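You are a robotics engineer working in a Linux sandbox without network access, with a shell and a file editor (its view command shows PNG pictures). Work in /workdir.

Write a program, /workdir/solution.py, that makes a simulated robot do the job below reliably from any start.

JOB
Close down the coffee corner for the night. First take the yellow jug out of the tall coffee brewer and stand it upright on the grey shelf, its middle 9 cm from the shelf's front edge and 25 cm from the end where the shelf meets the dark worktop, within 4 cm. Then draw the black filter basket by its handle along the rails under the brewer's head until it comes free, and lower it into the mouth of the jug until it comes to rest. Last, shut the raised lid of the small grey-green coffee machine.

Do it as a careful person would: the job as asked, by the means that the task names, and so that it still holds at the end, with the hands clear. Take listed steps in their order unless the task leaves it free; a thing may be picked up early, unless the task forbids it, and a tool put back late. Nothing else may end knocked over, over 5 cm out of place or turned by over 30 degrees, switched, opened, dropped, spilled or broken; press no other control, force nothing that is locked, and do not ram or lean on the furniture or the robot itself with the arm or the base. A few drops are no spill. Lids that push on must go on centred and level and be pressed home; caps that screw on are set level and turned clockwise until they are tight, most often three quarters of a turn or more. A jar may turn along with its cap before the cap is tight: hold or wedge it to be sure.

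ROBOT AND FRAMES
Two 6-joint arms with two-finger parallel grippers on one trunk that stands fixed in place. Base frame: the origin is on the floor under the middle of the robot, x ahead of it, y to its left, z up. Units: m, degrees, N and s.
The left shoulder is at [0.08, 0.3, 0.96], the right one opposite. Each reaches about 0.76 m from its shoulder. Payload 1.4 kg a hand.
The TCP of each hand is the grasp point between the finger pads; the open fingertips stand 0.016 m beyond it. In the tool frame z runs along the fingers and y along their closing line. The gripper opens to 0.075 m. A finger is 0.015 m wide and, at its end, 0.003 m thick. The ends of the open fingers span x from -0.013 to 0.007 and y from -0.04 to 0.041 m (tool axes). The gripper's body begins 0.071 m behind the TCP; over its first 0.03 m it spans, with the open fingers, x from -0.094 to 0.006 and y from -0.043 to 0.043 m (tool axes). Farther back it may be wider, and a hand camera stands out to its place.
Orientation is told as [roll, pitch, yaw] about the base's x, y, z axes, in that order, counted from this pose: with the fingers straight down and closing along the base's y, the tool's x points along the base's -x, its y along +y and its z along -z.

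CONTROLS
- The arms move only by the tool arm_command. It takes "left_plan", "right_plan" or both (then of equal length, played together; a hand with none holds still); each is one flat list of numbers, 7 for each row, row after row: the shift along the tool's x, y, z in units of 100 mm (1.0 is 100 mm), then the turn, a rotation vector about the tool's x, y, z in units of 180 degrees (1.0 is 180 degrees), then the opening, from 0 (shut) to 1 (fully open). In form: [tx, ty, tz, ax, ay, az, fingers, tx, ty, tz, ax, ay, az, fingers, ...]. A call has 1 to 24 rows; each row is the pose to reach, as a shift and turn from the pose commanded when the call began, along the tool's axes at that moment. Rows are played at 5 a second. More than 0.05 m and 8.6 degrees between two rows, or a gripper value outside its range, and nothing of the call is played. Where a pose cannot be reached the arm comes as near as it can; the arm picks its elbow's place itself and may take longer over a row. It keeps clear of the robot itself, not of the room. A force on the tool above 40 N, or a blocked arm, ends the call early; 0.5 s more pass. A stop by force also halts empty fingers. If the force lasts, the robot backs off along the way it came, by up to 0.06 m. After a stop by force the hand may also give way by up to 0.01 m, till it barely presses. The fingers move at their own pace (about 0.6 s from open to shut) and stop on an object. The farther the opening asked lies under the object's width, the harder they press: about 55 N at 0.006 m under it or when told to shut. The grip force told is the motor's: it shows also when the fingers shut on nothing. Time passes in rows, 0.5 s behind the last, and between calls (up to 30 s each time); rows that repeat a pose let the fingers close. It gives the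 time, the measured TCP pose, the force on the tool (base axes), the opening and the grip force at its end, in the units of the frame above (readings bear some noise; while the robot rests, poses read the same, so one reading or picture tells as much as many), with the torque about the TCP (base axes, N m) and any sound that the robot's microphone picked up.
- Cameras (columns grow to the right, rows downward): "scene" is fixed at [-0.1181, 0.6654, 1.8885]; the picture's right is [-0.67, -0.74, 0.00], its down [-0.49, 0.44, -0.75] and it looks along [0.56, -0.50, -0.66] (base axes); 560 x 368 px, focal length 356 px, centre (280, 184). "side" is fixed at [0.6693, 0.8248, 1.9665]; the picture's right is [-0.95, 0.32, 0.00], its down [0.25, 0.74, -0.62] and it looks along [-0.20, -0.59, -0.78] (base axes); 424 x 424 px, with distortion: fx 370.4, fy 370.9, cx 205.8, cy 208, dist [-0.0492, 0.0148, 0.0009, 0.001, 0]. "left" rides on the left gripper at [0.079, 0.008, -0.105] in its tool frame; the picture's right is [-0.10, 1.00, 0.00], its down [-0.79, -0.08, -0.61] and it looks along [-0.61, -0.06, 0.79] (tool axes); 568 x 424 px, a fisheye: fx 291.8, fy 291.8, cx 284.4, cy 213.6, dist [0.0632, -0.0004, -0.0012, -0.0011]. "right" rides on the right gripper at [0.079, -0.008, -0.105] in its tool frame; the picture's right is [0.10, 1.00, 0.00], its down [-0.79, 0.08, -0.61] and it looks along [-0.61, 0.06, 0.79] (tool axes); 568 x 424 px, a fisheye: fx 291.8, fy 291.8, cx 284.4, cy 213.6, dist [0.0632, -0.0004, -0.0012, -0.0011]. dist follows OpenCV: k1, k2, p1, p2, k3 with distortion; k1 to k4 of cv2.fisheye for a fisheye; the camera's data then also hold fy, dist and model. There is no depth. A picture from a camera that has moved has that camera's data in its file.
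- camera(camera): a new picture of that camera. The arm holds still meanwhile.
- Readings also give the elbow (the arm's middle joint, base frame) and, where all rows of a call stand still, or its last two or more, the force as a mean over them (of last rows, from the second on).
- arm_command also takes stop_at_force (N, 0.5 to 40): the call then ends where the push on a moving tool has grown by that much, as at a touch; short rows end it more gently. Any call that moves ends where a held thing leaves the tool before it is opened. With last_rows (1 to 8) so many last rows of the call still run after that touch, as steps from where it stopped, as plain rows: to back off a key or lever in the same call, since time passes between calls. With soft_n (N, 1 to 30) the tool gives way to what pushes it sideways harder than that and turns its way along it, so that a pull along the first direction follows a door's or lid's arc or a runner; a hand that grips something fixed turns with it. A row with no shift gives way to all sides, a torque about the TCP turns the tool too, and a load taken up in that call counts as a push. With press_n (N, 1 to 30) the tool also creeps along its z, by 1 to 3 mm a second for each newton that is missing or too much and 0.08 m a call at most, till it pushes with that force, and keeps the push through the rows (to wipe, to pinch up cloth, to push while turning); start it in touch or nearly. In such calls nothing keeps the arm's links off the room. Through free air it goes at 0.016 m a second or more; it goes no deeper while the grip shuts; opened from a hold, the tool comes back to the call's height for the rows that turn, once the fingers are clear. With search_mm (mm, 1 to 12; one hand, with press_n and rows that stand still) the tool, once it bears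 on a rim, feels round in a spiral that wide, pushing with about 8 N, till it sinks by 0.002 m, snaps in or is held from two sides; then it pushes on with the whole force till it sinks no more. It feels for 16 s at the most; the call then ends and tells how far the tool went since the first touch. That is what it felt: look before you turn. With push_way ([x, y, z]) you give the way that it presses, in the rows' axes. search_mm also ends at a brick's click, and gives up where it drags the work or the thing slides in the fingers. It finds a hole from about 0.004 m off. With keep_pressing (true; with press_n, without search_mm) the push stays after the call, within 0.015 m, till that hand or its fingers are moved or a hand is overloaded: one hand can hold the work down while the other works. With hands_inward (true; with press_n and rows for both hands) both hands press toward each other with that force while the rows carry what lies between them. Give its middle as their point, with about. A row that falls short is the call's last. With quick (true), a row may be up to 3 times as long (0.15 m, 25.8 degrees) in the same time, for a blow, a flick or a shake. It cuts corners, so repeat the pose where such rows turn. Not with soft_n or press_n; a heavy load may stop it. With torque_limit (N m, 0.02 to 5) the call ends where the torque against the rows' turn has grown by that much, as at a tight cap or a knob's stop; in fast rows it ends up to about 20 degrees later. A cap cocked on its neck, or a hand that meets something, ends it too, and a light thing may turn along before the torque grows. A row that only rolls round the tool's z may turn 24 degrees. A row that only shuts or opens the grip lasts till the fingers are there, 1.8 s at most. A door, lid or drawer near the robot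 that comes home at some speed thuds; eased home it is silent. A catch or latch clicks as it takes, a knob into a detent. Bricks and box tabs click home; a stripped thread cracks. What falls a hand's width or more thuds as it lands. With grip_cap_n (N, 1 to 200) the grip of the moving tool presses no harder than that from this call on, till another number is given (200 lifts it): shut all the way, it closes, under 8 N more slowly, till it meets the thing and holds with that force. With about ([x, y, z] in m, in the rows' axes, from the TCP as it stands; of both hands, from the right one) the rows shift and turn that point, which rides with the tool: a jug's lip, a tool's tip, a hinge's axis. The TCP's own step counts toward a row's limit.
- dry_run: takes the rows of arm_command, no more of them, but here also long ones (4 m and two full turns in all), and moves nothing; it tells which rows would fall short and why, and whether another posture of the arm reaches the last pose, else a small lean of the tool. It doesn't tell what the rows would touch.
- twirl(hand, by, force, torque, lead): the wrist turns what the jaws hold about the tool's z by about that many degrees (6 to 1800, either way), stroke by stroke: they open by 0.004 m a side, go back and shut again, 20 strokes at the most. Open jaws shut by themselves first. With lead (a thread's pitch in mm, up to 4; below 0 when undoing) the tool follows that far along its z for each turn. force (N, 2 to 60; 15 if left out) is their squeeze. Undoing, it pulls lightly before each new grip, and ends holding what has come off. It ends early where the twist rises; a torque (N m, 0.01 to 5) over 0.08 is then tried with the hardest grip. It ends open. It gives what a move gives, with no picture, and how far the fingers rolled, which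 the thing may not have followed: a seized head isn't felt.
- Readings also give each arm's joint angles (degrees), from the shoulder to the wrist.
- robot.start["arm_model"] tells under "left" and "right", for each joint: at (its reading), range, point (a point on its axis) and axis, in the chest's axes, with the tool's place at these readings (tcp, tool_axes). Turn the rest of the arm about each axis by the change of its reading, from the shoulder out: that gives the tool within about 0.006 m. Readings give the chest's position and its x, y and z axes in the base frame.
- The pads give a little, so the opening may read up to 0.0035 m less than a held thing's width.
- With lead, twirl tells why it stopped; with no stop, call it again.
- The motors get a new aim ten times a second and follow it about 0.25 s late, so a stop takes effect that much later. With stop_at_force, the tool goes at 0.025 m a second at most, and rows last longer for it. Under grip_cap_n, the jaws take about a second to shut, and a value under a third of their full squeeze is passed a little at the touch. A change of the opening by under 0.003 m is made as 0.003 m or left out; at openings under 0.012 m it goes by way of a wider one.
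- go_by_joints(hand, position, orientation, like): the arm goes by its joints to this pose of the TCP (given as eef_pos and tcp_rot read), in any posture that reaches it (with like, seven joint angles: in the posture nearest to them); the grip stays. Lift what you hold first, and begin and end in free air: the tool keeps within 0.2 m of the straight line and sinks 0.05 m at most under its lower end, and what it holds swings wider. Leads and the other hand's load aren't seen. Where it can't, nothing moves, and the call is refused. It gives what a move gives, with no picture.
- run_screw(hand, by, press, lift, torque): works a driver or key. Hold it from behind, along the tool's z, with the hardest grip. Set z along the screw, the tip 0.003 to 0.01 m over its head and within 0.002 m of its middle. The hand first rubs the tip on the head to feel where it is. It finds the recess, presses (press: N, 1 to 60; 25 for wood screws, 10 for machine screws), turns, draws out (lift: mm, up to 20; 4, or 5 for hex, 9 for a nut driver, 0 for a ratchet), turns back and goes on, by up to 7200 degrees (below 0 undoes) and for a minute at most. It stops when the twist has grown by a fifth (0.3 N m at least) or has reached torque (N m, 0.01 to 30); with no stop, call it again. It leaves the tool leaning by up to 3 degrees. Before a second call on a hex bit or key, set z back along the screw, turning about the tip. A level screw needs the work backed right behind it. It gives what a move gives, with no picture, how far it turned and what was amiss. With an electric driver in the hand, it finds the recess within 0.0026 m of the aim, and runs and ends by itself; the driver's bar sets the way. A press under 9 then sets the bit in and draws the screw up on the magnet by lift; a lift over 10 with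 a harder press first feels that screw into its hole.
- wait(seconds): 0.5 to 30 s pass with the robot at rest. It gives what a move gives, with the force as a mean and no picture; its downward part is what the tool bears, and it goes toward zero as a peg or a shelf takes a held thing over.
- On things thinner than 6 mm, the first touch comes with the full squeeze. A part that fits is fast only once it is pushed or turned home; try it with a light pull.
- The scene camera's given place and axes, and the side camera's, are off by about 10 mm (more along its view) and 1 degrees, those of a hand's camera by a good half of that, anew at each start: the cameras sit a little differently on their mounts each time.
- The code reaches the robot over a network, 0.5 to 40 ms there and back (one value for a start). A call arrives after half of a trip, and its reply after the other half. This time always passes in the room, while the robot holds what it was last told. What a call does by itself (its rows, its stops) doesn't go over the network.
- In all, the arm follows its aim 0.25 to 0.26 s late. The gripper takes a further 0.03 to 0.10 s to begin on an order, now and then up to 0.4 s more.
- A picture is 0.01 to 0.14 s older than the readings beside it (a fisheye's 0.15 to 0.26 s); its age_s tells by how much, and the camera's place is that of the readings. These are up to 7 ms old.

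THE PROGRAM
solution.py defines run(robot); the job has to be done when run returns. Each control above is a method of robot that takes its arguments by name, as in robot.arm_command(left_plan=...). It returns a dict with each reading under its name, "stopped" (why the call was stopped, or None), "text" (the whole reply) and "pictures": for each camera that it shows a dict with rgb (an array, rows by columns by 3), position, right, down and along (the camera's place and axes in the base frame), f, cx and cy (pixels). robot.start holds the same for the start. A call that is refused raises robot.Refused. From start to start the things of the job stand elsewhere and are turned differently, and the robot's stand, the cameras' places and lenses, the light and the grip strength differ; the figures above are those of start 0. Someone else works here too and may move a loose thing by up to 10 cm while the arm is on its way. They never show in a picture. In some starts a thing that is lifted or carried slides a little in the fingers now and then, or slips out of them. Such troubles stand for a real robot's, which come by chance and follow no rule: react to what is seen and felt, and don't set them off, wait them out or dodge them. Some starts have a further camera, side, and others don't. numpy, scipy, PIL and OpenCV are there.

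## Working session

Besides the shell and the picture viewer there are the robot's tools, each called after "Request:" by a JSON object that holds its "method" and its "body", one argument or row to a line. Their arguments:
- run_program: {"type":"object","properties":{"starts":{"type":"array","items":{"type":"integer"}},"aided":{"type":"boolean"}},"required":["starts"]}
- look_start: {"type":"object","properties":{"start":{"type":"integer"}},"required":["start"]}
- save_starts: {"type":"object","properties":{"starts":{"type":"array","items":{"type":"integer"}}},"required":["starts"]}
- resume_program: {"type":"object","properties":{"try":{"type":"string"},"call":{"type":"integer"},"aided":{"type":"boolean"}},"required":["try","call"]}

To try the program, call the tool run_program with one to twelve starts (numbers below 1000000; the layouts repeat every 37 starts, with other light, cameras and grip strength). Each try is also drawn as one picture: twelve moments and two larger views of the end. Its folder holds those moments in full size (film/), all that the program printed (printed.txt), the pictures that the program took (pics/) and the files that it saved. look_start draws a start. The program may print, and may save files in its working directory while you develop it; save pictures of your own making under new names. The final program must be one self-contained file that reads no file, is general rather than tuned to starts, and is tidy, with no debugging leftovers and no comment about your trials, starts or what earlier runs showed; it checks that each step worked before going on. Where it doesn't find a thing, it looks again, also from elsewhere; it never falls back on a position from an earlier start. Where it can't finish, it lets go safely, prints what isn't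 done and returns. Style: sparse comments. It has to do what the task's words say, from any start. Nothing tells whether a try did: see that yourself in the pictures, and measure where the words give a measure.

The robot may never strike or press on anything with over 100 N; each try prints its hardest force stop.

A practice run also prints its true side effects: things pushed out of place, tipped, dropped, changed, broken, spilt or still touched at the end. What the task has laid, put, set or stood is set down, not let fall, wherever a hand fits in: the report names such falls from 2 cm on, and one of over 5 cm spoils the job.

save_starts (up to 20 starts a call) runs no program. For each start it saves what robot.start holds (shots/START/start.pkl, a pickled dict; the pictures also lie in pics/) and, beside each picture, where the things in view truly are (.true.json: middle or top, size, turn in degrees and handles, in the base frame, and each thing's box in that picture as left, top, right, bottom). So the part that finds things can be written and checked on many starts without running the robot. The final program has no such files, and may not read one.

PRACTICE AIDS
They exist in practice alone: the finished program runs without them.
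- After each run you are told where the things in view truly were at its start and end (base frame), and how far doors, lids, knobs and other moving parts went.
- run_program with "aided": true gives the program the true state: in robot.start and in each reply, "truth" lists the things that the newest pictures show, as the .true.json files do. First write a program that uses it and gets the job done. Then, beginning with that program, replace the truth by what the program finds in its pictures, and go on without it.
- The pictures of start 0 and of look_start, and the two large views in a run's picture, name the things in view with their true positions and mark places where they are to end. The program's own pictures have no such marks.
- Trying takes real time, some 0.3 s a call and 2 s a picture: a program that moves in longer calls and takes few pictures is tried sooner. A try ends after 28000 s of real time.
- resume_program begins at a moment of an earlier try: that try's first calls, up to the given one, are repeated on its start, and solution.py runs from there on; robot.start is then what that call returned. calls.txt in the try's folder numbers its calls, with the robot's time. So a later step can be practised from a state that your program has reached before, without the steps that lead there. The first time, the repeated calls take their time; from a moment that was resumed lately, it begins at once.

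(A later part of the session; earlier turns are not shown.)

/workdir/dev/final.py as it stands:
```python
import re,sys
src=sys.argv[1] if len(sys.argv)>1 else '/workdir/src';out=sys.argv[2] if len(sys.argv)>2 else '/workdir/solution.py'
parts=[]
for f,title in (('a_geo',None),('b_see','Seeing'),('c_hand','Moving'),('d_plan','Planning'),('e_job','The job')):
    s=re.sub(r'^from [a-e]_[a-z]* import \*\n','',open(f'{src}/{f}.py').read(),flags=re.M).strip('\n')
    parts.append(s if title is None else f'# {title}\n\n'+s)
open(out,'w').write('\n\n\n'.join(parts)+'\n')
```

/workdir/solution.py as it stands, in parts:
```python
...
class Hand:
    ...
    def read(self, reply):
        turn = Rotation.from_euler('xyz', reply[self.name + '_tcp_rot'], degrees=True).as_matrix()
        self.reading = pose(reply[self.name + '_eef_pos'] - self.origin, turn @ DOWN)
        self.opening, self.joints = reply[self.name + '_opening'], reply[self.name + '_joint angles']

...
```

```bash
cd /workdir; python dev/final.py; awk 'length>120' solution.py | wc -l; python -m pyflakes solution.py 2>&1 | head; python -c "import ast;ast.parse(open('solution.py').read())"; cat src/e_job.py
```

```text
0
python3.13: No module named pyflakes
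from d_plan import *

STANDING = [0.007, 0.007, 0.001, 0.004, 0.004, 0.1]
DRAWN = BASKET_HOME - 0.147 * X
HOVER = 0.115
LID_DOWN, LID_FORCES = 6, (12, 20, 28, 34, 40, 46)


def persist(step, tries):
    for left in reversed(range(tries)):
        try:
            return step()
        except Setback as trouble:
            if not left:
                raise
            print(f'Trying again, as {trouble}.')


class Job(Planner):
    def __init__(self, robot):
        cameras = [Camera(picture) for name, picture in robot.start['pictures'].items() if name in ('scene', 'side')]
        fits = [find_corner(camera, np.array([0.43, 0.56, SHELF_HEIGHT]), 0.3) for camera in cameras]
        _, origin = max(fits, key=lambda fit: fit[0])
        origin[2] = SHELF_HEIGHT
        super().__init__([Hand(robot, name, origin) for name in ('left', 'right')])
        self.busy, self.doubted, self.lodged, self.seated, self.latched = None, None, None, False, False

    def room(self):
        basket = self.busy.held if self.busy and self.busy.load and self.basket is None else self.basket
        basket_in = basket is not None and norm(basket[:3, 3] - BASKET_HOME) < 0.006
        return corner_shape(self.lid, basket_in).behind(self.jug, None if basket_in else basket)

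    def see(self, hand):
        return hand.align(hand.look(), self.room())[1]

    def get_bearings(self):
        for hand in self.hands:
            if hand.T[2, 3] < 0.1:
                back = shifted(hand.T, min(hand.base[0] + 0.22 - hand.T[0, 3], 0) * X)
                hand.move(back, shifted(back, (-0.015, 0, 0.07)), step=0.025, rest=0)
            for aside in (0, 15, -15):
                hand.move(hand.near_base(bearing((0.15, -0.62, 0) - hand.base) + aside), step=0.03, turn=7)
                match, view = hand.align(hand.look(), self.room(), (0.02, 0.03))
                if match > 0.48:
                    break
            else:
                raise Setback('the coffee corner is not to be seen')
            _, self.lid = fit_lid(view, self.lid)
            hand.move(self.home(hand), step=0.035, turn=8, rest=0)

    def go(self, hand, goal):
        """Takes an empty hand to a pose in free air, once the other is out of the way."""
        if self.busy and self.busy.load:
            raise Setback(f'the {self.busy.load.names[0]} cannot be put down safely')
        if self.busy not in (None, hand):
            self.park()
        self.busy = hand
        hand.move(*self.route(hand, goal), step=0.03, turn=7)

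    def park(self):
        if self.busy:
            self.go(self.busy, self.home(self.busy))
            self.busy = None

    def grasp(self, hand, frame, grip):
        for T in frame @ np.array(grip.way):
            hand.move(T, step=0.012)
            hand.settle(T)
        hand.set_grip(0)
        if not hand.holds(grip):
            raise Setback(f'the fingers missed the {grip.part}')

    def let_go(self, hand, grip):
        hand.load = None
        hand.set_grip(grip.opening)
        way = between(hand.T @ inverse(grip.way[-1]) @ np.array(grip.way[::-1]), 0.012)
        way = way[np.cumprod(hand.room_left(way) > 1) > 0]
        if len(way):
            hand.move(*way, step=0.016)

    def bear(self, hand, frames, step=0.016, turn=4, within=None):
        """Takes what is held through these poses of its own."""
        if hand.opening < 0.003:
            raise Setback(f'the {hand.load.names[0]} has slipped out')
        way = [hand.holding_at(frame) for frame in frames]
        hand.move(*way, step=step, turn=turn)
        if within:
            hand.settle(way[-1], within)
        return way[-1]

    def set_down(self, hand, frame):
        """Lowers what is held till the hand no longer sags under it; gives its pose."""
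        T, load = hand.holding_at(frame), hand.load
        hand.move(T, step=0.005, rest=0)
        hand.load = None
        try:
            for _ in range(4):
                hand.move(T, step=0.004, turn=1)
                sag = T[2, 3] - hand.T[2, 3]
                if sag < 0.006:
                    hand.confirm(T)
                    return hand.T @ load.frame
                T = shifted(T, -sag * Z)
        finally:
            hand.load = load
        raise Setback(f'the {load.names[0]} finds no support')

    def note_jug(self, foot, yaw):
        self.jug = pose((*foot[:2], ground(foot)), rot(Z, yaw))
        if self.lodged is not None:
            self.basket = self.jug @ self.lodged

    def vantages(self, place):
        hands = sorted(self.hands, key=lambda hand: norm(hand.base - place))
        for azimuth, distance in ((20, 0.2), (-20, 0.2), (None, None), (-40, 0.24), (40, 0.24)):
            if azimuth is None:
                choices = [(hands[1], hands[1].near_base(bearing(place - hands[1].base)))]
            else:
                spot = place * [1, 1, 0] - distance * heading(azimuth)
                choices = [(hand, tool(spot + (0.1 + 0.004 * dip) * Z, azimuth, dip))
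                           for hand in hands for dip in (42, 35, 28)]
            for hand, T in choices:
                if self.strain(hand, T[None], FULL_OPENING)[0] < 0.4:
                    yield hand, T
                    break

    def match_jug(self, view, jug, loop=True):
        basket = None if self.lodged is None else shifted(self.basket, (jug - self.jug)[:3, 3])
        return fit_jug(view, jug, STANDING, loop, basket=basket)

    def sight_jug(self, view, around):
        """The match, and the place where a picture shows the foot of the standing jug."""
        fits = [self.match_jug(view, pose(spot_jug(view, around, 0.2)), loop=False)]
        if self.jug is not None:
            fits.append(self.match_jug(view, self.jug))
        match, jug = max(fits, key=lambda fit: fit[0])
        return match, jug[:3, 3]

    def weigh_sightings(self, sightings, yaw):
        """Notes the jug's pose; gives the number of pictures that agree with it and whether they show its handle."""
        def votes(foot):
            return sum(loop_votes(view, foot, corner_shape(self.lid, False)) for view, _ in sightings)

        def agreeing(foot):
            guess = pose(foot, rot(Z, loop_bearing(votes(foot), yaw)))
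            fits = [(view, *self.match_jug(view, guess)) for view, _ in sightings]
            return [(view, jug[:3, 3]) for view, match, jug in fits if match > 0.48 and gap(jug, guess)[0] < 0.025]

        feet = [cross_bearings(sightings[-2:])]
        if len(sightings) > 1:
            feet += [sightings[-1][1]] + ([] if self.jug is None else [self.jug[:3, 3]])
        sightings = max(map(agreeing, feet), key=concord)
        if not sightings:
            return 0, False
        foot = cross_bearings(sightings)
        self.note_jug(foot, loop_bearing(votes(foot), yaw))
        return len(sightings), votes(foot).max() > 3

    def sight_basket(self, view):
        """Whether the picture shows the basket resting in the jug's mouth."""
        match, basket = fit_basket(view, self.basket, [0.004, 0.004, 0.004, 0.05, 0.05, 0.08], jug=self.jug)
        return match > 0.38 and gap(basket, self.basket)[0] < 0.018 and tilt(basket) < 15

    def survey(self):
        """Finds the standing jug from two sides, and from more while its handle or the basket in it is hidden."""
        places, yaw = [np.array([0.12, BREWER_Y, 0]), JUG_GOAL], None
        if self.jug is not None:
            places.sort(key=lambda place: norm(place - self.jug[:3, 3]))
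            yaw = bearing(self.jug[:3, 0])
        self.seated = False
        for place in places:
            sightings, agreeing = [], 0
            for hand, T in self.vantages(place):
                hand.grip = FULL_OPENING
                self.go(hand, T)
                view = self.see(hand)
                match, foot = self.sight_jug(view, place)
                if match < 0.3:
                    continue
                sightings.append((view, foot))
                agreeing, shows_handle = self.weigh_sightings(sightings, yaw)
                if agreeing and self.lodged is not None:
                    self.seated = self.seated or self.sight_basket(view)
                if agreeing > 1 and shows_handle and (self.seated or self.lodged is None):
                    break
            if agreeing:
                return
        raise Setback('the jug is not to be found standing')

    def refit_jug(self, view):
        """A last look before the grip. A poor view is passed over once a new survey has found the jug unmoved."""
        match, jug = self.match_jug(view, self.jug)
        distance, angle = gap(jug, self.jug)
        if match > 0.42 and distance < 0.02 and angle < 20:
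            self.note_jug(jug[:3, 3], bearing(jug[:3, 0]))
        elif self.doubted is None or gap(self.doubted, self.jug)[0] > 0.006:
            self.doubted = self.jug
            raise Setback('the jug does not seem to be where it was')

    def feel_jug(self, hand, grip):
        """Learns from a picture how far the jug has slid in the hand. A bigger slide has to fit clearly better."""
        if not hand.holds(grip):
            raise Setback('the jug has slipped out')
        view, pinch, best = hand.look(), grip.way[-1], 0.38
        jug = hand.T @ inverse(pinch)
        basket = None if self.lodged is None else jug @ self.lodged
        for slide, pivot in ((0.006, 0), (0.014, 0.06), (0.02, 0.2)):
            spread = np.r_[0.004, 0.004, slide, 0.05 + pivot * (0.25 + abs(pinch[:3, 1]))]
            match, fitted = fit_jug(view, jug, spread, grip.part == 'loop', pinch[:3, 3], basket)
            if match > best + 0.04:
                best, hand.load = match, hand.load._replace(frame=inverse(hand.T) @ fitted)

    def jug_load(self, grip):
        return jug_load(grip, self.lodged)

    def plan_jug(self):
        """A carry to the goal if a hand can make it; else a turn of the jug that brings its handle to the front."""
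        foot = self.jug[:3, 3]
        beyond = JUG_GOAL + (0.01, 0.02, 0.015)  # planned too far, to leave some reach in reserve
        corners = [foot + 0.015 * Z, JUG_GOAL + 0.02 * Z, beyond]
        if foot[1] < MACHINE_Y:
            in_front = -0.015, 0.3 * foot[1] + 0.7 * (BREWER_Y + 0.03), 0.043
            corners[1:1] = in_front, (-0.025, -0.69, 0.035), (-0.025, -0.5, 0.025), (0.045, -0.37, 0.025)
        choices = self.usable_grips('jug', [*loop_grips(True, hooked=0.015)], 0.012, 5)
        hand, grip, frames = self.best_carry('jug', choices, self.jug_load, strung(*corners))
        if hand:
            aim = JUG_GOAL - 0.013 * frames[-1][:3, 0] - frames[-1][:3, 3]
            return hand, grip, frames[:-1] + [shifted(frames[-1], aim * [1, 1, 0])]
        spots = [(0.045, BREWER_Y + 0.005, 0), (0.07, BREWER_Y + 0.005, 0)] if foot[1] < MACHINE_Y else [JUG_GOAL] * 2
        out, rest = np.array(spots) + (foot[2] + 0.007) * Z
        places = np.r_[strung(foot + 0.007 * Z, out, step=0.02), [out] * 9, [rest] * 2]
        choices = self.usable_grips('jug', [*loop_grips(True), *loop_grips(False), *rim_grips()], 0.004, 20)
        hand, grip, frames = self.best_carry('jug', choices, self.jug_load, places,
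                                             lambda yaw: 0.1 * np.maximum(abs(wrap(yaw - 150)) - 15, 0))
        if hand:
            return hand, grip, frames
        raise Setback('no hand can get at the jug')

    def carry_jug(self, hand, grip, way):
        """In legs with a look before each, as the jug may slide in the fingers; without a halt where it overhangs."""
        end = way[-1]
        while way:
            overhanging = [k for k, frame in enumerate(way) if frame[0, 3] < 0.04]
            if 0 in overhanging:
                count, pace = overhanging[-1] + 3, dict(step=0.04, turn=8)
            else:
                count, pace = min(overhanging + [6]), {}
            self.feel_jug(hand, grip)
            hand.confirm(self.bear(hand, map(hand.off_wall, way[:count]), **pace))
            way = way[count:]
        self.feel_jug(hand, grip)
        self.note_jug(end[:3, 3], bearing(hand.off_wall(end)[:3, 0]))
        self.set_down(hand, self.jug)

    def deliver_jug(self, hand, grip, frames):
        """After a snag the jug goes on higher up; after a second one, back to where it stood."""
        way = frames[1:]
        for direction in (1, -1, None):
            try:
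                return self.carry_jug(hand, grip, way)
            except Setback:
                if direction is None or not hand.holds(grip):
                    raise
            way = frames[max(nearest(frames, hand.held) - 2, 0)::direction]
            way = [frame if ground(frame[:3, 3]) else shifted(frame, 0.06 * Z) for frame in way] + way[-1:]

    def approach_jug(self):
        """Plans and brings a hand up to the jug; once more if the close look shows the grip to be too tight."""
        for _ in range(2):
            hand, grip, frames = self.plan_jug()
            _, planned = self.grip_leeway('jug', hand, grip)
            hand.grip = grip.opening
            self.go(hand, self.jug @ grip.way[0])
            self.refit_jug(self.see(hand))
            if self.grip_leeway('jug', hand, grip)[1] > min(planned - 0.003, 0.011):
                break
        return hand, grip, frames

    def move_jug(self):
        hand, grip, frames = self.approach_jug()
        frames.insert(0, shifted(self.jug, (frames[0][2, 3] - self.jug[2, 3]) * Z))
        try:
            self.grasp(hand, self.jug, grip)
            hand.load = self.jug_load(inverse(self.jug) @ hand.T)
            self.feel_jug(hand, grip)
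            self.bear(hand, frames[:1], 0.005, 1, within=0.006)
            self.deliver_jug(hand, grip, frames)
        except Setback:
            if hand.load:
                self.note_jug(hand.held[:3, 3], bearing(hand.held[:3, 0]))
                if hand.holds(grip):
                    if self.jug[0, 3] < 0.035:
                        raise
                    self.set_down(hand, self.jug)
            self.let_go(hand, grip)
            raise
        self.let_go(hand, grip)

    def jug_error(self):
        """How far the jug's middle, taken between its axis and its handle, is from the goal."""
        return norm(carry(self.jug, 0.013 * X) - JUG_GOAL)

    def plan_basket(self):
        low, mouth = DRAWN - 0.04 * Z, carry(self.jug, JUG_H * Z)

        def can_draw(hand, grip):
            poses = between([pose(p) @ grip.way[-1] for p in (self.basket[:3, 3], DRAWN, low)], 0.01)
            return np.isfinite(self.strain(hand, poses, 0.02, touching=('basket',))).all()

        places = strung(low, (-0.025, -0.65, 0.335), (-0.015, -0.45, 0.32), mouth + HOVER * Z)
        descent = strung(mouth + HOVER * Z, mouth + 0.012 * Z)
        for depth in (0, 0.01, 0.02):
            choices = self.usable_grips('basket', basket_grips(depth), 0.004, 40)
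            choices = [choice for choice in choices if can_draw(*choice[1:])]
            hand, grip, frames = self.best_carry('basket', choices, basket_load, np.r_[places, descent])
            if hand:
                return hand, grip, [pose(low)] + frames[:len(places)], frames[-1][:3, :3]
        raise Setback('no hand can carry the basket')

    def find_basket(self, hand, grip):
        """Looks how far the basket sits in its rails, and brings the hand in front of its handle."""
        start = self.basket @ grip.way[0]
        afar = hand.near_base(bearing(BASKET_HOME - hand.base)) @ pose(R=rot(Y, -20))
        for T in (start, afar, shifted(start, -0.04 * Z)):
            self.go(hand, T)
            match, basket = fit_basket(self.see(hand), self.basket, [0.02, 0.002, 0.002, 0.01, 0.01, 0.01], free=False)
            if match > 0.4 and basket[0, 3] < BASKET_HOME[0] + 0.015:
                break
        else:
            raise Setback('the basket is not to be seen in its rails')
        self.basket = in_rails(basket)
        if T is not start:
            self.go(hand, self.basket @ grip.way[0])
            self.see(hand)

    def feel_basket(self, hand, grip, view):
        """Learns from a picture how the basket sits in the hand."""
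        if not hand.holds(grip):
            raise Setback('the basket has slipped out')
        pinch = inverse(hand.load.frame)
        spread = np.r_[0.005, 0.002, 0.002, 0.03 + 0.08 * abs(pinch[:3, 1])]
        match, basket = fit_basket(view, hand.held, spread, about=pinch[:3, 3], jug=self.jug)
        if match > 0.42:
            hand.load = hand.load._replace(frame=inverse(hand.T) @ basket)

    def draw_basket(self, hand, grip):
        self.grasp(hand, self.basket, grip)
        hand.load = basket_load(inverse(self.basket) @ hand.T)
        try:
            self.bear(hand, [pose(DRAWN)], 0.008)
            self.feel_basket(hand, grip, hand.look())
        finally:
            self.basket = in_rails(hand.held)
        self.bear(hand, [pose(DRAWN)], 0.008, within=0.005)
        self.basket = None

    def carry_basket(self, hand, grip, frames):
        """Halts short of the jug, as a basket that has drooped in the fingers would brush its rim."""
        way = frames[nearest(frames, hand.held):]
        hand.confirm(self.bear(hand, way[:-5] or way[:1]))
        self.feel_basket(hand, grip, hand.look())
        hand.confirm(self.bear(hand, way[-5:]))

    def watch_jug(self, hand):
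        """The idle hand looks whether the jug still stands where it did."""
        sightings = []
        for aside in (25, 45):
            hand.move(hand.near_base(bearing(JUG_GOAL - hand.base) + aside * hand.side), step=0.03, turn=7)
            view = self.see(hand)
            match, foot = self.sight_jug(view, self.jug[:3, 3])
            if match > 0.45:
                sightings.append((view, foot))
                if norm(foot - self.jug[:3, 3]) < 0.015:
                    break
        else:
            if sightings:
                self.note_jug(cross_bearings(sightings), bearing(self.jug[:3, 0]))
        hand.move(self.home(hand), step=0.035, turn=8, rest=0)
        if not sightings:
            raise Setback('the jug is not to be seen on the shelf')

    def over_jug(self, height, turn):
        return pose(carry(self.jug, (JUG_H + height) * Z) - 0.004 * turn[:, 0], turn)

    def lower_basket(self, hand, grip, turn):
        self.bear(hand, [self.over_jug(HOVER, turn)])
        self.watch_jug(self.other(hand))
        self.feel_basket(hand, grip, self.see(hand))
        self.bear(hand, [self.over_jug(HOVER - 0.02, turn)], within=0.006)
        self.bear(hand, [self.over_jug(0.055, turn)], 0.008)
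        view = hand.look()
        self.feel_basket(hand, grip, view)
        spread = [0.008, 0.008, 0.004, 0.01, 0.01, 0.001]
        match, jug = fit_jug(view, self.jug, spread, about=JUG_H * Z, basket=hand.held)
        if match > 0.45:
            self.note_jug(carry(jug, JUG_H * Z), bearing(self.jug[:3, 0]))
        self.bear(hand, [self.over_jug(0.04, turn)], 0.008, within=0.004)
        basket = self.set_down(hand, self.over_jug(-0.006, turn))
        if gap(basket, self.over_jug(0.003, turn))[0] > 0.022:
            raise Setback('the basket does not sink into the jug')

    def enter_rails(self, hand, grip):
        """Feels for the slots with the basket's ears, which must go in and then bear it."""
        self.feel_basket(hand, grip, self.see(hand))
        entered = pose(DRAWN + 0.04 * X)
        for lift in (0.007, 0.01, 0.004, 0.013, 0.007):
            self.bear(hand, [pose(DRAWN + lift * Z)], 0.008, within=0.003)
            self.bear(hand, [shifted(entered, lift * Z), shifted(entered, -0.02 * Z)], 0.002)
            if gap(hand.held, entered)[0] < 0.009:
                return
            self.bear(hand, [pose(DRAWN - 0.02 * Z)], 0.008)
        raise Setback('the basket does not go back into its rails')

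    def return_basket(self, hand, grip, frames):
        """The basket cannot stand by itself, so it goes back the way it came."""
        if self.basket is None:
            back = frames[nearest(frames, hand.held)::-1]
            self.bear(hand, [shifted(hand.held, (back[0][2, 3] - hand.held[2, 3]) * Z), *back])
            self.enter_rails(hand, grip)
        self.bear(hand, [in_rails(hand.held), pose(BASKET_HOME - 0.008 * X)], 0.006)
        self.basket = in_rails(hand.held)

    def release_basket(self, hand, grip, turn):
        if self.basket is None:
            self.basket = self.over_jug(0, turn)
            self.lodged = inverse(self.jug) @ self.basket
        self.let_go(hand, grip)

    def move_basket(self):
        hand, grip, frames, turn = self.plan_basket()
        hand.grip = grip.opening
        self.find_basket(hand, grip)
        try:
            self.draw_basket(hand, grip)
            self.bear(hand, frames[:1], 0.008)
            persist(lambda: self.carry_basket(hand, grip, frames), 2)
            persist(lambda: self.lower_basket(hand, grip, turn), 3)
        except Setback:
            if hand.load and hand.holds(grip):
                self.return_basket(hand, grip, frames)
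            self.release_basket(hand, grip, turn)
            raise
        self.release_basket(hand, grip, turn)

    def place_jug_and_basket(self):
        """Looks how things stand and takes the step that is due, till the jug is on its place with the basket in it."""
        for _ in range(7):
            self.survey()
            if self.jug_error() > (0.018 if self.lodged is None else 0.024):
                self.move_jug()
            elif self.lodged is None:
                self.move_basket()
            elif self.seated:
                return
            else:
                raise Setback('the basket is not to be seen in the jug')
        raise Setback('the jug does not get to its place')

    def lid_way(self, hand, azimuth):
        """Narrow fingers over the lid's tab and down its arc. They point up a little, more where the reach is short."""
        way = []
        for angle, lift in [(self.lid, 0.014)] + [(angle, -0.003) for angle in np.linspace(self.lid, 0, 9)]:
            edge = carry(lid_pose(angle), TAB_EDGE) + lift * Z
            overlap = pose((-0.007, 0, 0.02 - angle / 3000))
            poses = np.array([tool(edge, azimuth, dip) @ overlap for dip in range(-6, -36, -1)])
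            way.append(poses[np.argmax(hand.room_left(poses) > 7)])
        return np.array([shifted(way[0], -0.08 * heading(azimuth))] + way)

    def find_lid(self, hand, azimuth):
        """Looks how far the lid is raised, and brings the hand in front of its tab. A lid that is down hardly shows."""
        start, toward = self.lid_way(hand, azimuth)[0], bearing(HINGE - hand.base)
        for T in (start, hand.near_base(toward), hand.near_base(toward + 15 * hand.side)):
            self.go(hand, T)
            shows, self.lid = fit_lid(self.see(hand), self.lid)
            if shows or self.lid <= LID_DOWN:
                break
        else:
            raise Setback('the lid is not to be seen')
        if T is not start:
            self.go(hand, self.lid_way(hand, azimuth)[0])
            self.see(hand)

    def press(self, hand, T, force):
        """Winds the soft arm up against what lies under the fingers and eases off again, all in one call."""
        shares = np.r_[np.linspace(0.1, 1, 10), 1, 1, np.linspace(0.9, 0, 10), 0]
        pushes = [Load((), np.eye(4), None, (0, 0, -0.02), -force * share) for share in shares]
        try:
            hand.play(np.concatenate([hand.commands(T[None], push) for push in pushes]))
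        except Setback:
            hand.move(T, step=0.01)

    def shut_lid(self):
        options = []
        for hand, azimuth in itertools.product(self.hands, range(-40, 41, 5)):
            way = self.lid_way(hand, azimuth)
            if self.leeway(hand, way, 0.014, touching=('lid',))[1].min() > 0.022:
                options.append((way[2, 2, 2] + 0.002 * abs(azimuth), hand, azimuth))
        if not options:
            raise Setback('no hand reaches the lid')
        _, hand, azimuth = min(options, key=lambda option: option[0])
        hand.grip = 0.014
        self.find_lid(hand, azimuth)
        way, hand.clicked = self.lid_way(hand, azimuth), False
        try:
            hand.move(*way[:2], step=0.012)
            hand.move(*way[2:], step=0.007, turn=2)
            for force in LID_FORCES:
                if not hand.clicked:
                    self.press(hand, way[-1], force)
        finally:
            hand.move(shifted(hand.T, 0.02 * Z), shifted(hand.T, 0.03 * Z - 0.11 * heading(azimuth)), step=0.015)
        self.lid = 0
        _, self.lid = fit_lid(self.see(hand), 0)
        self.latched = self.lid <= LID_DOWN and hand.clicked
        if not self.latched:
            raise Setback('the lid has not latched')

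    def undone(self):
        steps = {'standing the jug on its place': self.jug is not None and self.jug_error() < 0.027,
                 'lowering the basket into the jug': self.seated, 'shutting the lid': self.latched}
        return [step for step, done in steps.items() if not done]


def run(robot):
    job = Job(robot)
    try:
        persist(job.get_bearings, 2)
        persist(job.place_jug_and_basket, 8)
        persist(job.shut_lid, 3)
    except Setback as trouble:
        print(f'Giving up, as {trouble}. Not done: {"; ".join(job.undone())}.')
    try:
        persist(job.park, 2)
    except Setback as trouble:
        print(f'The hands are not drawn back, as {trouble}.')
```

Request:
{"method": "run_program", "body": {
  "starts": [297,323,361,351,300,330,321,303,291,292,295,309]
}}

```text
start 297: the program ran to its end; ended at 223 s after 112 calls; force stops 0; side effects: none; picture: runs/049_start297/film.png
truly, at the start (base frame, m): yellow coffee jug middle [0.56, -0.227, 1.023], turned 25.0 degrees; coffee shelf top [0.55, 0.2, 0.9], turned -90.0 degrees; mesh filter basket middle [0.524, -0.235, 1.273], turned -90.0 degrees; coffee pad machine lid middle [0.637, -0.018, 1.251], turned to 60.0 degrees (shut 0.0, open 95.0); filter coffee brewer cord middle [0.525, -0.353, 0.922]; filter coffee brewer plug middle [0.51, -0.375, 1.0], turned -180.0 degrees; steel airpot middle [0.684, 0.166, 1.052], turned -152.0 degrees; kitchen roll middle [0.765, 0.3, 1.027], turned -90.0 degrees; coffee pad machine brew button middle [0.516, -0.018, 1.1], slid to -0.0 (shut 0.0, open 0.004); coffee pad machine middle [0.647, -0.018, 1.035], turned -90.0 degrees
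truly, at the end (base frame, m): yellow coffee jug middle [0.523, 0.329, 0.995], turned 89.0 degrees; mesh filter basket middle [0.486, 0.276, 1.059], turned -55.0 degrees; coffee pad machine lid middle [0.594, -0.018, 1.193], turned to -0.0 degrees (shut 0.0, open 95.0); filter coffee brewer plug middle [0.51, -0.375, 1.0], turned -180.0 degrees; filter coffee brewer brew button middle [0.464, -0.297, 1.392], slid to -0.0 (shut 0.0, open 0.004); filter coffee brewer cord middle [0.525, -0.353, 0.922]
truly, parts that move: coffee pad machine lid turns from 0 (shut) to 95 (open) degrees: 60 at the start, -0 to 60 on the way, -0 at the end; coffee pad machine brew button slides from 0 (shut) to 4 (open) mm: -0 at the start, -0 to -0 on the way, -0 at the end; filter coffee brewer brew button slides from 0 (shut) to 4 (open) mm: -0 at the start, -0 to -0 on the way, -0 at the end; filter coffee brewer tank lid turns from 0 (shut) to 100 (open) degrees: -0 at the start, -0 to -0 on the way, -0 at the end; steel airpot lid turns from 0 (shut) to 105 (open) degrees: -0 at the start, -0 to -0 on the way, -0 at the end; steel airpot pump button slides from 0 (shut) to 32 (open) mm: -0 at the start, -0 to -0 on the way, -0 at the end

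start 323: the program ran to its end; ended at 299 s after 145 calls; force stops 0; side effects: none; picture: runs/049_start323/film.png
truly, at the start (base frame, m): yellow coffee jug middle [0.557, -0.206, 1.023], turned 1.0 degrees; coffee shelf top [0.55, 0.2, 0.9], turned -90.0 degrees; mesh filter basket middle [0.524, -0.235, 1.273], turned -90.0 degrees; coffee pad machine lid middle [0.637, -0.018, 1.251], turned to 60.0 degrees (shut 0.0, open 95.0); filter coffee brewer cord middle [0.525, -0.353, 0.922]; filter coffee brewer plug middle [0.51, -0.375, 1.0], turned -180.0 degrees; steel airpot middle [0.684, 0.166, 1.052], turned -152.0 degrees; kitchen roll middle [0.765, 0.3, 1.027], turned -90.0 degrees; coffee pad machine middle [0.647, -0.018, 1.035], turned -90.0 degrees
truly, at the end (base frame, m): yellow coffee jug middle [0.514, 0.322, 0.995], turned 136.0 degrees; coffee shelf top [0.55, 0.2, 0.9], turned -90.0 degrees; mesh filter basket middle [0.501, 0.271, 1.059], turned -44.0 degrees; coffee pad machine lid middle [0.594, -0.018, 1.193], turned to -0.0 degrees (shut 0.0, open 95.0); filter coffee brewer plug middle [0.51, -0.375, 1.0], turned -180.0 degrees; filter coffee brewer brew button middle [0.464, -0.297, 1.392], slid to -0.0 (shut 0.0, open 0.004); filter coffee brewer cord middle [0.525, -0.353, 0.922]
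truly, parts that move: coffee pad machine lid turns from 0 (shut) to 95 (open) degrees: 60 at the start, -0 to 60 on the way, -0 at the end; coffee pad machine brew button slides from 0 (shut) to 4 (open) mm: -0 at the start, -0 to -0 on the way, -0 at the end; filter coffee brewer tank lid turns from 0 (shut) to 100 (open) degrees: -0 at the start, -0 to -0 on the way, -0 at the end; filter coffee brewer brew button slides from 0 (shut) to 4 (open) mm: -0 at the start, -0 to -0 on the way, -0 at the end; steel airpot lid turns from 0 (shut) to 105 (open) degrees: -0 at the start, -0 to -0 on the way, -0 at the end; steel airpot pump button slides from 0 (shut) to 32 (open) mm: -0 at the start, -0 to -0 on the way, -0 at the end
Trying again, as the jug does not seem to be where it was.
Trying again, as the right arm came to a halt (stopped in row 7 (right hand): the held thing left the tool; the commanded pose is now the measured one).

start 361: the program ran to its end; ended at 273 s after 136 calls; force stops 0; side effects: none; picture: runs/049_start361/film.png
truly, at the start (base frame, m): yellow coffee jug middle [0.566, -0.206, 1.023], turned -3.0 degrees; coffee shelf top [0.55, 0.2, 0.9], turned -90.0 degrees; mesh filter basket middle [0.524, -0.235, 1.273], turned -90.0 degrees; coffee pad machine lid middle [0.637, -0.018, 1.251], turned to 60.0 degrees (shut 0.0, open 95.0); filter coffee brewer plug middle [0.51, -0.375, 1.0], turned -180.0 degrees; steel airpot middle [0.684, 0.166, 1.052], turned -152.0 degrees; kitchen roll middle [0.765, 0.3, 1.027], turned -90.0 degrees; coffee pad machine middle [0.647, -0.018, 1.035], turned -90.0 degrees
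truly, at the end (base frame, m): yellow coffee jug middle [0.511, 0.305, 0.995], turned -165.0 degrees; coffee shelf top [0.55, 0.2, 0.9], turned -90.0 degrees; mesh filter basket middle [0.506, 0.275, 1.069], turned -40.0 degrees; coffee pad machine lid middle [0.597, -0.016, 1.193], turned to -0.0 degrees (shut 0.0, open 95.0); filter coffee brewer plug middle [0.51, -0.375, 1.0], turned -180.0 degrees; filter coffee brewer brew button middle [0.464, -0.297, 1.392], slid to -0.0 (shut 0.0, open 0.004); filter coffee brewer cord middle [0.525, -0.353, 0.922]
truly, parts that move: coffee pad machine lid turns from 0 (shut) to 95 (open) degrees: 60 at the start, -0 to 60 on the way, -0 at the end; steel airpot lid turns from 0 (shut) to 105 (open) degrees: -0 at the start, -0 to -0 on the way, -0 at the end; coffee pad machine brew button slides from 0 (shut) to 4 (open) mm: -0 at the start, -0 to -0 on the way, -0 at the end; filter coffee brewer tank lid turns from 0 (shut) to 100 (open) degrees: -0 at the start, -0 to -0 on the way, -0 at the end; filter coffee brewer brew button slides from 0 (shut) to 4 (open) mm: -0 at the start, -0 to -0 on the way, -0 at the end; steel airpot pump button slides from 0 (shut) to 32 (open) mm: -0 at the start, -0 to -0 on the way, -0 at the end

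start 351: the program ran to its end; ended at 205 s after 107 calls; force stops 0; side effects: none; picture: runs/049_start351/film.png
truly, at the start (base frame, m): yellow coffee jug middle [0.599, -0.176, 1.023], turned 59.0 degrees; coffee shelf top [0.55, 0.25, 0.9], turned -90.0 degrees; mesh filter basket middle [0.524, -0.185, 1.273], turned -90.0 degrees; coffee pad machine lid middle [0.637, 0.032, 1.251], turned to 60.0 degrees (shut 0.0, open 95.0); filter coffee brewer plug middle [0.51, -0.325, 1.0], turned -180.0 degrees; steel airpot middle [0.684, 0.216, 1.052], turned -152.0 degrees; coffee pad machine middle [0.647, 0.032, 1.035], turned -90.0 degrees; kitchen roll middle [0.765, 0.35, 1.027], turned -90.0 degrees
truly, at the end (base frame, m): yellow coffee jug middle [0.529, 0.384, 0.995], turned 65.0 degrees; coffee shelf top [0.55, 0.25, 0.9], turned -90.0 degrees; mesh filter basket middle [0.487, 0.327, 1.059], turned -43.0 degrees; coffee pad machine lid middle [0.594, 0.032, 1.193], turned to -0.0 degrees (shut 0.0, open 95.0); filter coffee brewer plug middle [0.51, -0.325, 1.0], turned -180.0 degrees; filter coffee brewer brew button middle [0.464, -0.247, 1.392], slid to -0.0 (shut 0.0, open 0.004); filter coffee brewer cord middle [0.525, -0.303, 0.922]
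truly, parts that move: coffee pad machine lid turns from 0 (shut) to 95 (open) degrees: 60 at the start, -0 to 60 on the way, -0 at the end; steel airpot lid turns from 0 (shut) to 105 (open) degrees: -0 at the start, -0 to -0 on the way, -0 at the end; coffee pad machine brew button slides from 0 (shut) to 4 (open) mm: -0 at the start, -0 to -0 on the way, -0 at the end; filter coffee brewer brew button slides from 0 (shut) to 4 (open) mm: -0 at the start, -0 to -0 on the way, -0 at the end; filter coffee brewer tank lid turns from 0 (shut) to 100 (open) degrees: -0 at the start, -0 to -0 on the way, -0 at the end; steel airpot pump button slides from 0 (shut) to 32 (open) mm: -0 at the start, -0 to -0 on the way, -0 at the end

start 300: the program ran to its end; ended at 232 s after 114 calls; force stops 0; side effects: none; picture: runs/049_start300/film.png
truly, at the start (base frame, m): yellow coffee jug middle [0.556, -0.266, 1.023], turned 0.0 degrees; coffee shelf top [0.55, 0.2, 0.9], turned -90.0 degrees; mesh filter basket middle [0.524, -0.235, 1.273], turned -90.0 degrees; coffee pad machine lid middle [0.637, -0.018, 1.251], turned to 60.0 degrees (shut 0.0, open 95.0); filter coffee brewer cord middle [0.525, -0.353, 0.922]; filter coffee brewer plug middle [0.51, -0.375, 1.0], turned -180.0 degrees; steel airpot middle [0.684, 0.166, 1.052], turned -152.0 degrees; kitchen roll middle [0.765, 0.3, 1.027], turned -90.0 degrees; coffee pad machine middle [0.647, -0.018, 1.035], turned -90.0 degrees
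truly, at the end (base frame, m): yellow coffee jug middle [0.521, 0.328, 0.995], turned 78.0 degrees; coffee shelf top [0.55, 0.2, 0.9], turned -90.0 degrees; mesh filter basket middle [0.479, 0.271, 1.069], turned -50.0 degrees; coffee pad machine lid middle [0.594, -0.018, 1.193], turned to -0.0 degrees (shut 0.0, open 95.0); filter coffee brewer plug middle [0.51, -0.375, 1.0], turned -180.0 degrees; filter coffee brewer brew button middle [0.464, -0.297, 1.392], slid to -0.0 (shut 0.0, open 0.004); filter coffee brewer cord middle [0.525, -0.353, 0.922]
truly, parts that move: coffee pad machine lid turns from 0 (shut) to 95 (open) degrees: 60 at the start, -0 to 60 on the way, -0 at the end; coffee pad machine brew button slides from 0 (shut) to 4 (open) mm: -0 at the start, -0 to -0 on the way, -0 at the end; filter coffee brewer tank lid turns from 0 (shut) to 100 (open) degrees: -0 at the start, -0 to -0 on the way, -0 at the end; filter coffee brewer brew button slides from 0 (shut) to 4 (open) mm: -0 at the start, -0 to -0 on the way, -0 at the end; steel airpot lid turns from 0 (shut) to 105 (open) degrees: -0 at the start, -0 to -0 on the way, -0 at the end; steel airpot pump button slides from 0 (shut) to 32 (open) mm: -0 at the start, -0 to -0 on the way, -0 at the end

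start 330: the program ran to its end; ended at 323 s after 163 calls; force stops 0; side effects: none; picture: runs/049_start330/film.png
truly, at the start (base frame, m): yellow coffee jug middle [0.575, -0.214, 1.023], turned -28.0 degrees; coffee shelf top [0.55, 0.2, 0.9], turned -90.0 degrees; mesh filter basket middle [0.524, -0.235, 1.273], turned -90.0 degrees; coffee pad machine lid middle [0.637, -0.018, 1.251], turned to 60.0 degrees (shut 0.0, open 95.0); filter coffee brewer plug middle [0.51, -0.375, 1.0], turned -180.0 degrees; steel airpot middle [0.684, 0.166, 1.052], turned -152.0 degrees; kitchen roll middle [0.765, 0.3, 1.027], turned -90.0 degrees; coffee pad machine brew button middle [0.516, -0.018, 1.1], slid to -0.0 (shut 0.0, open 0.004); coffee pad machine middle [0.647, -0.018, 1.035], turned -90.0 degrees
truly, at the end (base frame, m): yellow coffee jug middle [0.527, 0.335, 0.995], turned 99.0 degrees; coffee shelf top [0.55, 0.2, 0.9], turned -90.0 degrees; mesh filter basket middle [0.5, 0.275, 1.06], turned -44.0 degrees; coffee pad machine lid middle [0.594, -0.018, 1.193], turned to -0.0 degrees (shut 0.0, open 95.0); filter coffee brewer plug middle [0.51, -0.375, 1.0], turned -180.0 degrees; filter coffee brewer brew button middle [0.464, -0.297, 1.392], slid to -0.0 (shut 0.0, open 0.004); filter coffee brewer cord middle [0.525, -0.353, 0.922]
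truly, parts that move: coffee pad machine lid turns from 0 (shut) to 95 (open) degrees: 60 at the start, -0 to 60 on the way, -0 at the end; coffee pad machine brew button slides from 0 (shut) to 4 (open) mm: -0 at the start, -0 to -0 on the way, -0 at the end; steel airpot lid turns from 0 (shut) to 105 (open) degrees: -0 at the start, -0 to -0 on the way, -0 at the end; filter coffee brewer brew button slides from 0 (shut) to 4 (open) mm: -0 at the start, -0 to -0 on the way, -0 at the end; filter coffee brewer tank lid turns from 0 (shut) to 100 (open) degrees: -0 at the start, -0 to -0 on the way, -0 at the end; steel airpot pump button slides from 0 (shut) to 32 (open) mm: -0 at the start, -0 to -0 on the way, -0 at the end; coffee drawers top drawer slides from 0 (shut) to 390 (open) mm: 0 at the start, 0 to 0 on the way, 0 at the end

start 321: the program ran to its end; ended at 296 s after 151 calls; force stops 0; side effects: none; picture: runs/049_start321/film.png
truly, at the start (base frame, m): yellow coffee jug middle [0.537, -0.228, 1.023], turned -5.0 degrees; coffee shelf top [0.55, 0.2, 0.9], turned -90.0 degrees; mesh filter basket middle [0.524, -0.235, 1.273], turned -90.0 degrees; coffee pad machine lid middle [0.637, -0.018, 1.251], turned to 60.0 degrees (shut 0.0, open 95.0); filter coffee brewer cord middle [0.525, -0.353, 0.922]; filter coffee brewer plug middle [0.51, -0.375, 1.0], turned -180.0 degrees; steel airpot middle [0.684, 0.166, 1.052], turned -152.0 degrees; kitchen roll middle [0.765, 0.3, 1.027], turned -90.0 degrees; coffee pad machine brew button middle [0.516, -0.018, 1.1], slid to -0.0 (shut 0.0, open 0.004); coffee pad machine middle [0.647, -0.018, 1.035], turned -90.0 degrees
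truly, at the end (base frame, m): yellow coffee jug middle [0.526, 0.321, 0.995], turned -163.0 degrees; coffee shelf top [0.55, 0.2, 0.9], turned -90.0 degrees; mesh filter basket middle [0.52, 0.291, 1.069], turned -40.0 degrees; coffee pad machine lid middle [0.594, -0.018, 1.193], turned to -0.0 degrees (shut 0.0, open 95.0); filter coffee brewer plug middle [0.51, -0.375, 1.0], turned -180.0 degrees; filter coffee brewer brew button middle [0.464, -0.297, 1.392], slid to -0.0 (shut 0.0, open 0.004); filter coffee brewer cord middle [0.525, -0.353, 0.922]
truly, parts that move: coffee pad machine lid turns from 0 (shut) to 95 (open) degrees: 60 at the start, -0 to 60 on the way, -0 at the end; coffee pad machine brew button slides from 0 (shut) to 4 (open) mm: -0 at the start, -0 to -0 on the way, -0 at the end; steel airpot lid turns from 0 (shut) to 105 (open) degrees: -0 at the start, -0 to -0 on the way, -0 at the end; filter coffee brewer tank lid turns from 0 (shut) to 100 (open) degrees: -0 at the start, -0 to -0 on the way, -0 at the end; filter coffee brewer brew button slides from 0 (shut) to 4 (open) mm: -0 at the start, -0 to -0 on the way, -0 at the end; steel airpot pump button slides from 0 (shut) to 32 (open) mm: -0 at the start, -0 to -0 on the way, -0 at the end

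start 303: the program ran to its end; ended at 237 s after 118 calls; force stops 0; side effects: none; picture: runs/049_start303/film.png
truly, at the start (base frame, m): yellow coffee jug middle [0.56, -0.249, 1.023], turned 15.0 degrees; coffee shelf top [0.55, 0.2, 0.9], turned -90.0 degrees; mesh filter basket middle [0.524, -0.235, 1.273], turned -90.0 degrees; coffee pad machine lid middle [0.637, -0.018, 1.251], turned to 60.0 degrees (shut 0.0, open 95.0); steel airpot middle [0.684, 0.166, 1.052], turned -152.0 degrees; kitchen roll middle [0.765, 0.3, 1.027], turned -90.0 degrees; coffee pad machine middle [0.647, -0.018, 1.035], turned -90.0 degrees
truly, at the end (base frame, m): yellow coffee jug middle [0.522, 0.323, 0.995], turned 94.0 degrees; mesh filter basket middle [0.49, 0.266, 1.059], turned -50.0 degrees; coffee pad machine lid middle [0.594, -0.018, 1.193], turned to -0.0 degrees (shut 0.0, open 95.0); filter coffee brewer plug middle [0.51, -0.375, 1.0], turned -180.0 degrees; filter coffee brewer brew button middle [0.464, -0.297, 1.392], slid to -0.0 (shut 0.0, open 0.004); filter coffee brewer cord middle [0.525, -0.353, 0.922]
truly, parts that move: coffee pad machine lid turns from 0 (shut) to 95 (open) degrees: 60 at the start, -0 to 60 on the way, -0 at the end; steel airpot lid turns from 0 (shut) to 105 (open) degrees: -0 at the start, -0 to -0 on the way, -0 at the end; coffee pad machine brew button slides from 0 (shut) to 4 (open) mm: -0 at the start, -0 to -0 on the way, -0 at the end; filter coffee brewer brew button slides from 0 (shut) to 4 (open) mm: -0 at the start, -0 to -0 on the way, -0 at the end; filter coffee brewer tank lid turns from 0 (shut) to 100 (open) degrees: -0 at the start, -0 to -0 on the way, -0 at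 the end; steel airpot pump button slides from 0 (shut) to 32 (open) mm: -0 at the start, -0 to -0 on the way, -0 at the end

start 291: the program ran to its end; ended at 171 s after 86 calls; force stops 0; side effects: none; picture: runs/049_start291/film.png
truly, at the start (base frame, m): yellow coffee jug middle [0.556, -0.269, 1.023], turned -139.0 degrees; coffee shelf top [0.55, 0.15, 0.9], turned -90.0 degrees; mesh filter basket middle [0.524, -0.285, 1.273], turned -90.0 degrees; coffee pad machine lid middle [0.637, -0.068, 1.251], turned to 60.0 degrees (shut 0.0, open 95.0); filter coffee brewer cord middle [0.525, -0.403, 0.922]; filter coffee brewer plug middle [0.51, -0.425, 1.0], turned -180.0 degrees; coffee pad machine brew button middle [0.516, -0.068, 1.1], slid to -0.0 (shut 0.0, open 0.004); steel airpot middle [0.684, 0.116, 1.052], turned -152.0 degrees; kitchen roll middle [0.765, 0.25, 1.027], turned -90.0 degrees; coffee pad machine middle [0.647, -0.068, 1.035], turned -90.0 degrees; coffee drawers top drawer middle [0.461, 0.729, 0.766], slid to 0.0 (shut 0.0, open 0.39)
truly, at the end (base frame, m): yellow coffee jug middle [0.534, 0.251, 0.995], turned -86.0 degrees; coffee shelf top [0.55, 0.15, 0.9], turned -90.0 degrees; mesh filter basket middle [0.498, 0.247, 1.059], turned -50.0 degrees; coffee pad machine lid middle [0.594, -0.068, 1.193], turned to -0.0 degrees (shut 0.0, open 95.0); filter coffee brewer plug middle [0.51, -0.425, 1.0], turned -180.0 degrees; filter coffee brewer brew button middle [0.464, -0.347, 1.392], slid to -0.0 (shut 0.0, open 0.004); filter coffee brewer cord middle [0.525, -0.403, 0.922]
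truly, parts that move: coffee pad machine lid turns from 0 (shut) to 95 (open) degrees: 60 at the start, -0 to 60 on the way, -0 at the end; coffee pad machine brew button slides from 0 (shut) to 4 (open) mm: -0 at the start, -0 to -0 on the way, -0 at the end; coffee drawers top drawer slides from 0 (shut) to 390 (open) mm: 0 at the start, 0 to 0 on the way, 0 at the end; filter coffee brewer brew button slides from 0 (shut) to 4 (open) mm: -0 at the start, -0 to -0 on the way, -0 at the end; filter coffee brewer tank lid turns from 0 (shut) to 100 (open) degrees: -0 at the start, -0 to -0 on the way, -0 at the end; steel airpot lid turns from 0 (shut) to 105 (open) degrees: -0 at the start, -0 to -0 on the way, -0 at the end; steel airpot pump button slides from 0 (shut) to 32 (open) mm: -0 at the start, -0 to -0 on the way, -0 at the end

start 292: the program ran to its end; ended at 194 s after 89 calls; force stops 0; side effects: none; picture: runs/049_start292/film.png
truly, at the start (base frame, m): yellow coffee jug middle [0.563, -0.099, 1.023], turned -170.0 degrees; coffee shelf top [0.55, 0.3, 0.9], turned -90.0 degrees; mesh filter basket middle [0.524, -0.135, 1.273], turned -90.0 degrees; coffee pad machine lid middle [0.637, 0.082, 1.251], turned to 60.0 degrees (shut 0.0, open 95.0); filter coffee brewer plug middle [0.51, -0.275, 1.0], turned -180.0 degrees; coffee pad machine brew button middle [0.516, 0.082, 1.1], slid to -0.0 (shut 0.0, open 0.004); steel airpot middle [0.684, 0.266, 1.052], turned -152.0 degrees; coffee pad machine middle [0.647, 0.082, 1.035], turned -90.0 degrees; kitchen roll middle [0.765, 0.4, 1.027], turned -90.0 degrees; pad machine water tank middle [0.742, 0.082, 1.038], turned -90.0 degrees
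truly, at the end (base frame, m): yellow coffee jug middle [0.523, 0.396, 0.995], turned -103.0 degrees; coffee shelf top [0.55, 0.3, 0.9], turned -90.0 degrees; mesh filter basket middle [0.481, 0.422, 1.069], turned -91.0 degrees; coffee pad machine lid middle [0.594, 0.082, 1.193], turned to -0.0 degrees (shut 0.0, open 95.0); filter coffee brewer plug middle [0.51, -0.275, 1.0], turned -180.0 degrees; filter coffee brewer cord middle [0.525, -0.253, 0.922]; filter coffee brewer brew button middle [0.464, -0.197, 1.392], slid to -0.0 (shut 0.0, open 0.004)
truly, parts that move: coffee pad machine lid turns from 0 (shut) to 95 (open) degrees: 60 at the start, -0 to 60 on the way, -0 at the end; coffee pad machine brew button slides from 0 (shut) to 4 (open) mm: -0 at the start, -0 to -0 on the way, -0 at the end; steel airpot lid turns from 0 (shut) to 105 (open) degrees: -0 at the start, -0 to -0 on the way, -0 at the end; filter coffee brewer brew button slides from 0 (shut) to 4 (open) mm: -0 at the start, -0 to -0 on the way, -0 at the end; filter coffee brewer tank lid turns from 0 (shut) to 100 (open) degrees: -0 at the start, -0 to -0 on the way, -0 at the end; steel airpot pump button slides from 0 (shut) to 32 (open) mm: -0 at the start, -0 to -0 on the way, -0 at the end
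Trying again, as the jug does not seem to be where it was.

start 295: the program ran to its end; ended at 176 s after 85 calls; force stops 0; side effects: none; picture: runs/049_start295/film.png
truly, at the start (base frame, m): yellow coffee jug middle [0.54, -0.246, 1.023], turned 166.0 degrees; coffee shelf top [0.55, 0.2, 0.9], turned -90.0 degrees; mesh filter basket middle [0.524, -0.235, 1.273], turned -90.0 degrees; coffee pad machine lid middle [0.637, -0.018, 1.251], turned to 60.0 degrees (shut 0.0, open 95.0); filter coffee brewer cord middle [0.525, -0.353, 0.922]; filter coffee brewer plug middle [0.51, -0.375, 1.0], turned -180.0 degrees; steel airpot middle [0.684, 0.166, 1.052], turned -152.0 degrees; kitchen roll middle [0.765, 0.3, 1.027], turned -90.0 degrees; coffee pad machine brew button middle [0.516, -0.018, 1.1], slid to -0.0 (shut 0.0, open 0.004); coffee pad machine middle [0.647, -0.018, 1.035], turned -90.0 degrees
truly, at the end (base frame, m): yellow coffee jug middle [0.517, 0.296, 0.995], turned -148.0 degrees; coffee shelf top [0.55, 0.2, 0.9], turned -90.0 degrees; mesh filter basket middle [0.511, 0.276, 1.059], turned -40.0 degrees; coffee pad machine lid middle [0.594, -0.018, 1.193], turned to -0.0 degrees (shut 0.0, open 95.0); filter coffee brewer plug middle [0.51, -0.375, 1.0], turned -180.0 degrees; filter coffee brewer brew button middle [0.464, -0.297, 1.392], slid to -0.0 (shut 0.0, open 0.004); filter coffee brewer cord middle [0.525, -0.353, 0.922]
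truly, parts that move: coffee pad machine lid turns from 0 (shut) to 95 (open) degrees: 60 at the start, -0 to 60 on the way, -0 at the end; coffee pad machine brew button slides from 0 (shut) to 4 (open) mm: -0 at the start, -0 to -0 on the way, -0 at the end; filter coffee brewer brew button slides from 0 (shut) to 4 (open) mm: -0 at the start, -0 to -0 on the way, -0 at the end; filter coffee brewer tank lid turns from 0 (shut) to 100 (open) degrees: -0 at the start, -0 to -0 on the way, -0 at the end; steel airpot lid turns from 0 (shut) to 105 (open) degrees: -0 at the start, -0 to -0 on the way, -0 at the end; steel airpot pump button slides from 0 (shut) to 32 (open) mm: -0 at the start, -0 to -0 on the way, -0 at the end

start 309: the program ran to its end; ended at 210 s after 108 calls; force stops 0; side effects: none; picture: runs/049_start309/film.png
truly, at the start (base frame, m): yellow coffee jug middle [0.567, -0.248, 1.023], turned -90.0 degrees; coffee shelf top [0.55, 0.2, 0.9], turned -90.0 degrees; mesh filter basket middle [0.524, -0.235, 1.273], turned -90.0 degrees; coffee pad machine lid middle [0.637, -0.018, 1.251], turned to 60.0 degrees (shut 0.0, open 95.0); filter coffee brewer cord middle [0.525, -0.353, 0.922]; filter coffee brewer plug middle [0.51, -0.375, 1.0], turned -180.0 degrees; steel airpot middle [0.684, 0.166, 1.052], turned -152.0 degrees; kitchen roll middle [0.765, 0.3, 1.027], turned -90.0 degrees; coffee pad machine middle [0.647, -0.018, 1.035], turned -90.0 degrees
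truly, at the end (base frame, m): yellow coffee jug middle [0.514, 0.308, 0.995], turned -130.0 degrees; coffee shelf top [0.55, 0.2, 0.9], turned -90.0 degrees; mesh filter basket middle [0.5, 0.291, 1.07], turned -40.0 degrees; coffee pad machine lid middle [0.594, -0.018, 1.193], turned to -0.0 degrees (shut 0.0, open 95.0); filter coffee brewer plug middle [0.51, -0.375, 1.0], turned -180.0 degrees; filter coffee brewer brew button middle [0.464, -0.297, 1.392], slid to -0.0 (shut 0.0, open 0.004); filter coffee brewer cord middle [0.525, -0.353, 0.922]
truly, parts that move: coffee pad machine lid turns from 0 (shut) to 95 (open) degrees: 60 at the start, -0 to 60 on the way, -0 at the end; coffee pad machine brew button slides from 0 (shut) to 4 (open) mm: -0 at the start, -0 to -0 on the way, -0 at the end; filter coffee brewer tank lid turns from 0 (shut) to 100 (open) degrees: -0 at the start, -0 to -0 on the way, -0 at the end; filter coffee brewer brew button slides from 0 (shut) to 4 (open) mm: -0 at the start, -0 to -0 on the way, -0 at the end; steel airpot lid turns from 0 (shut) to 105 (open) degrees: -0 at the start, -0 to -0 on the way, -0 at the end; steel airpot pump button slides from 0 (shut) to 32 (open) mm: -0 at the start, -0 to -0 on the way, -0 at the end
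```

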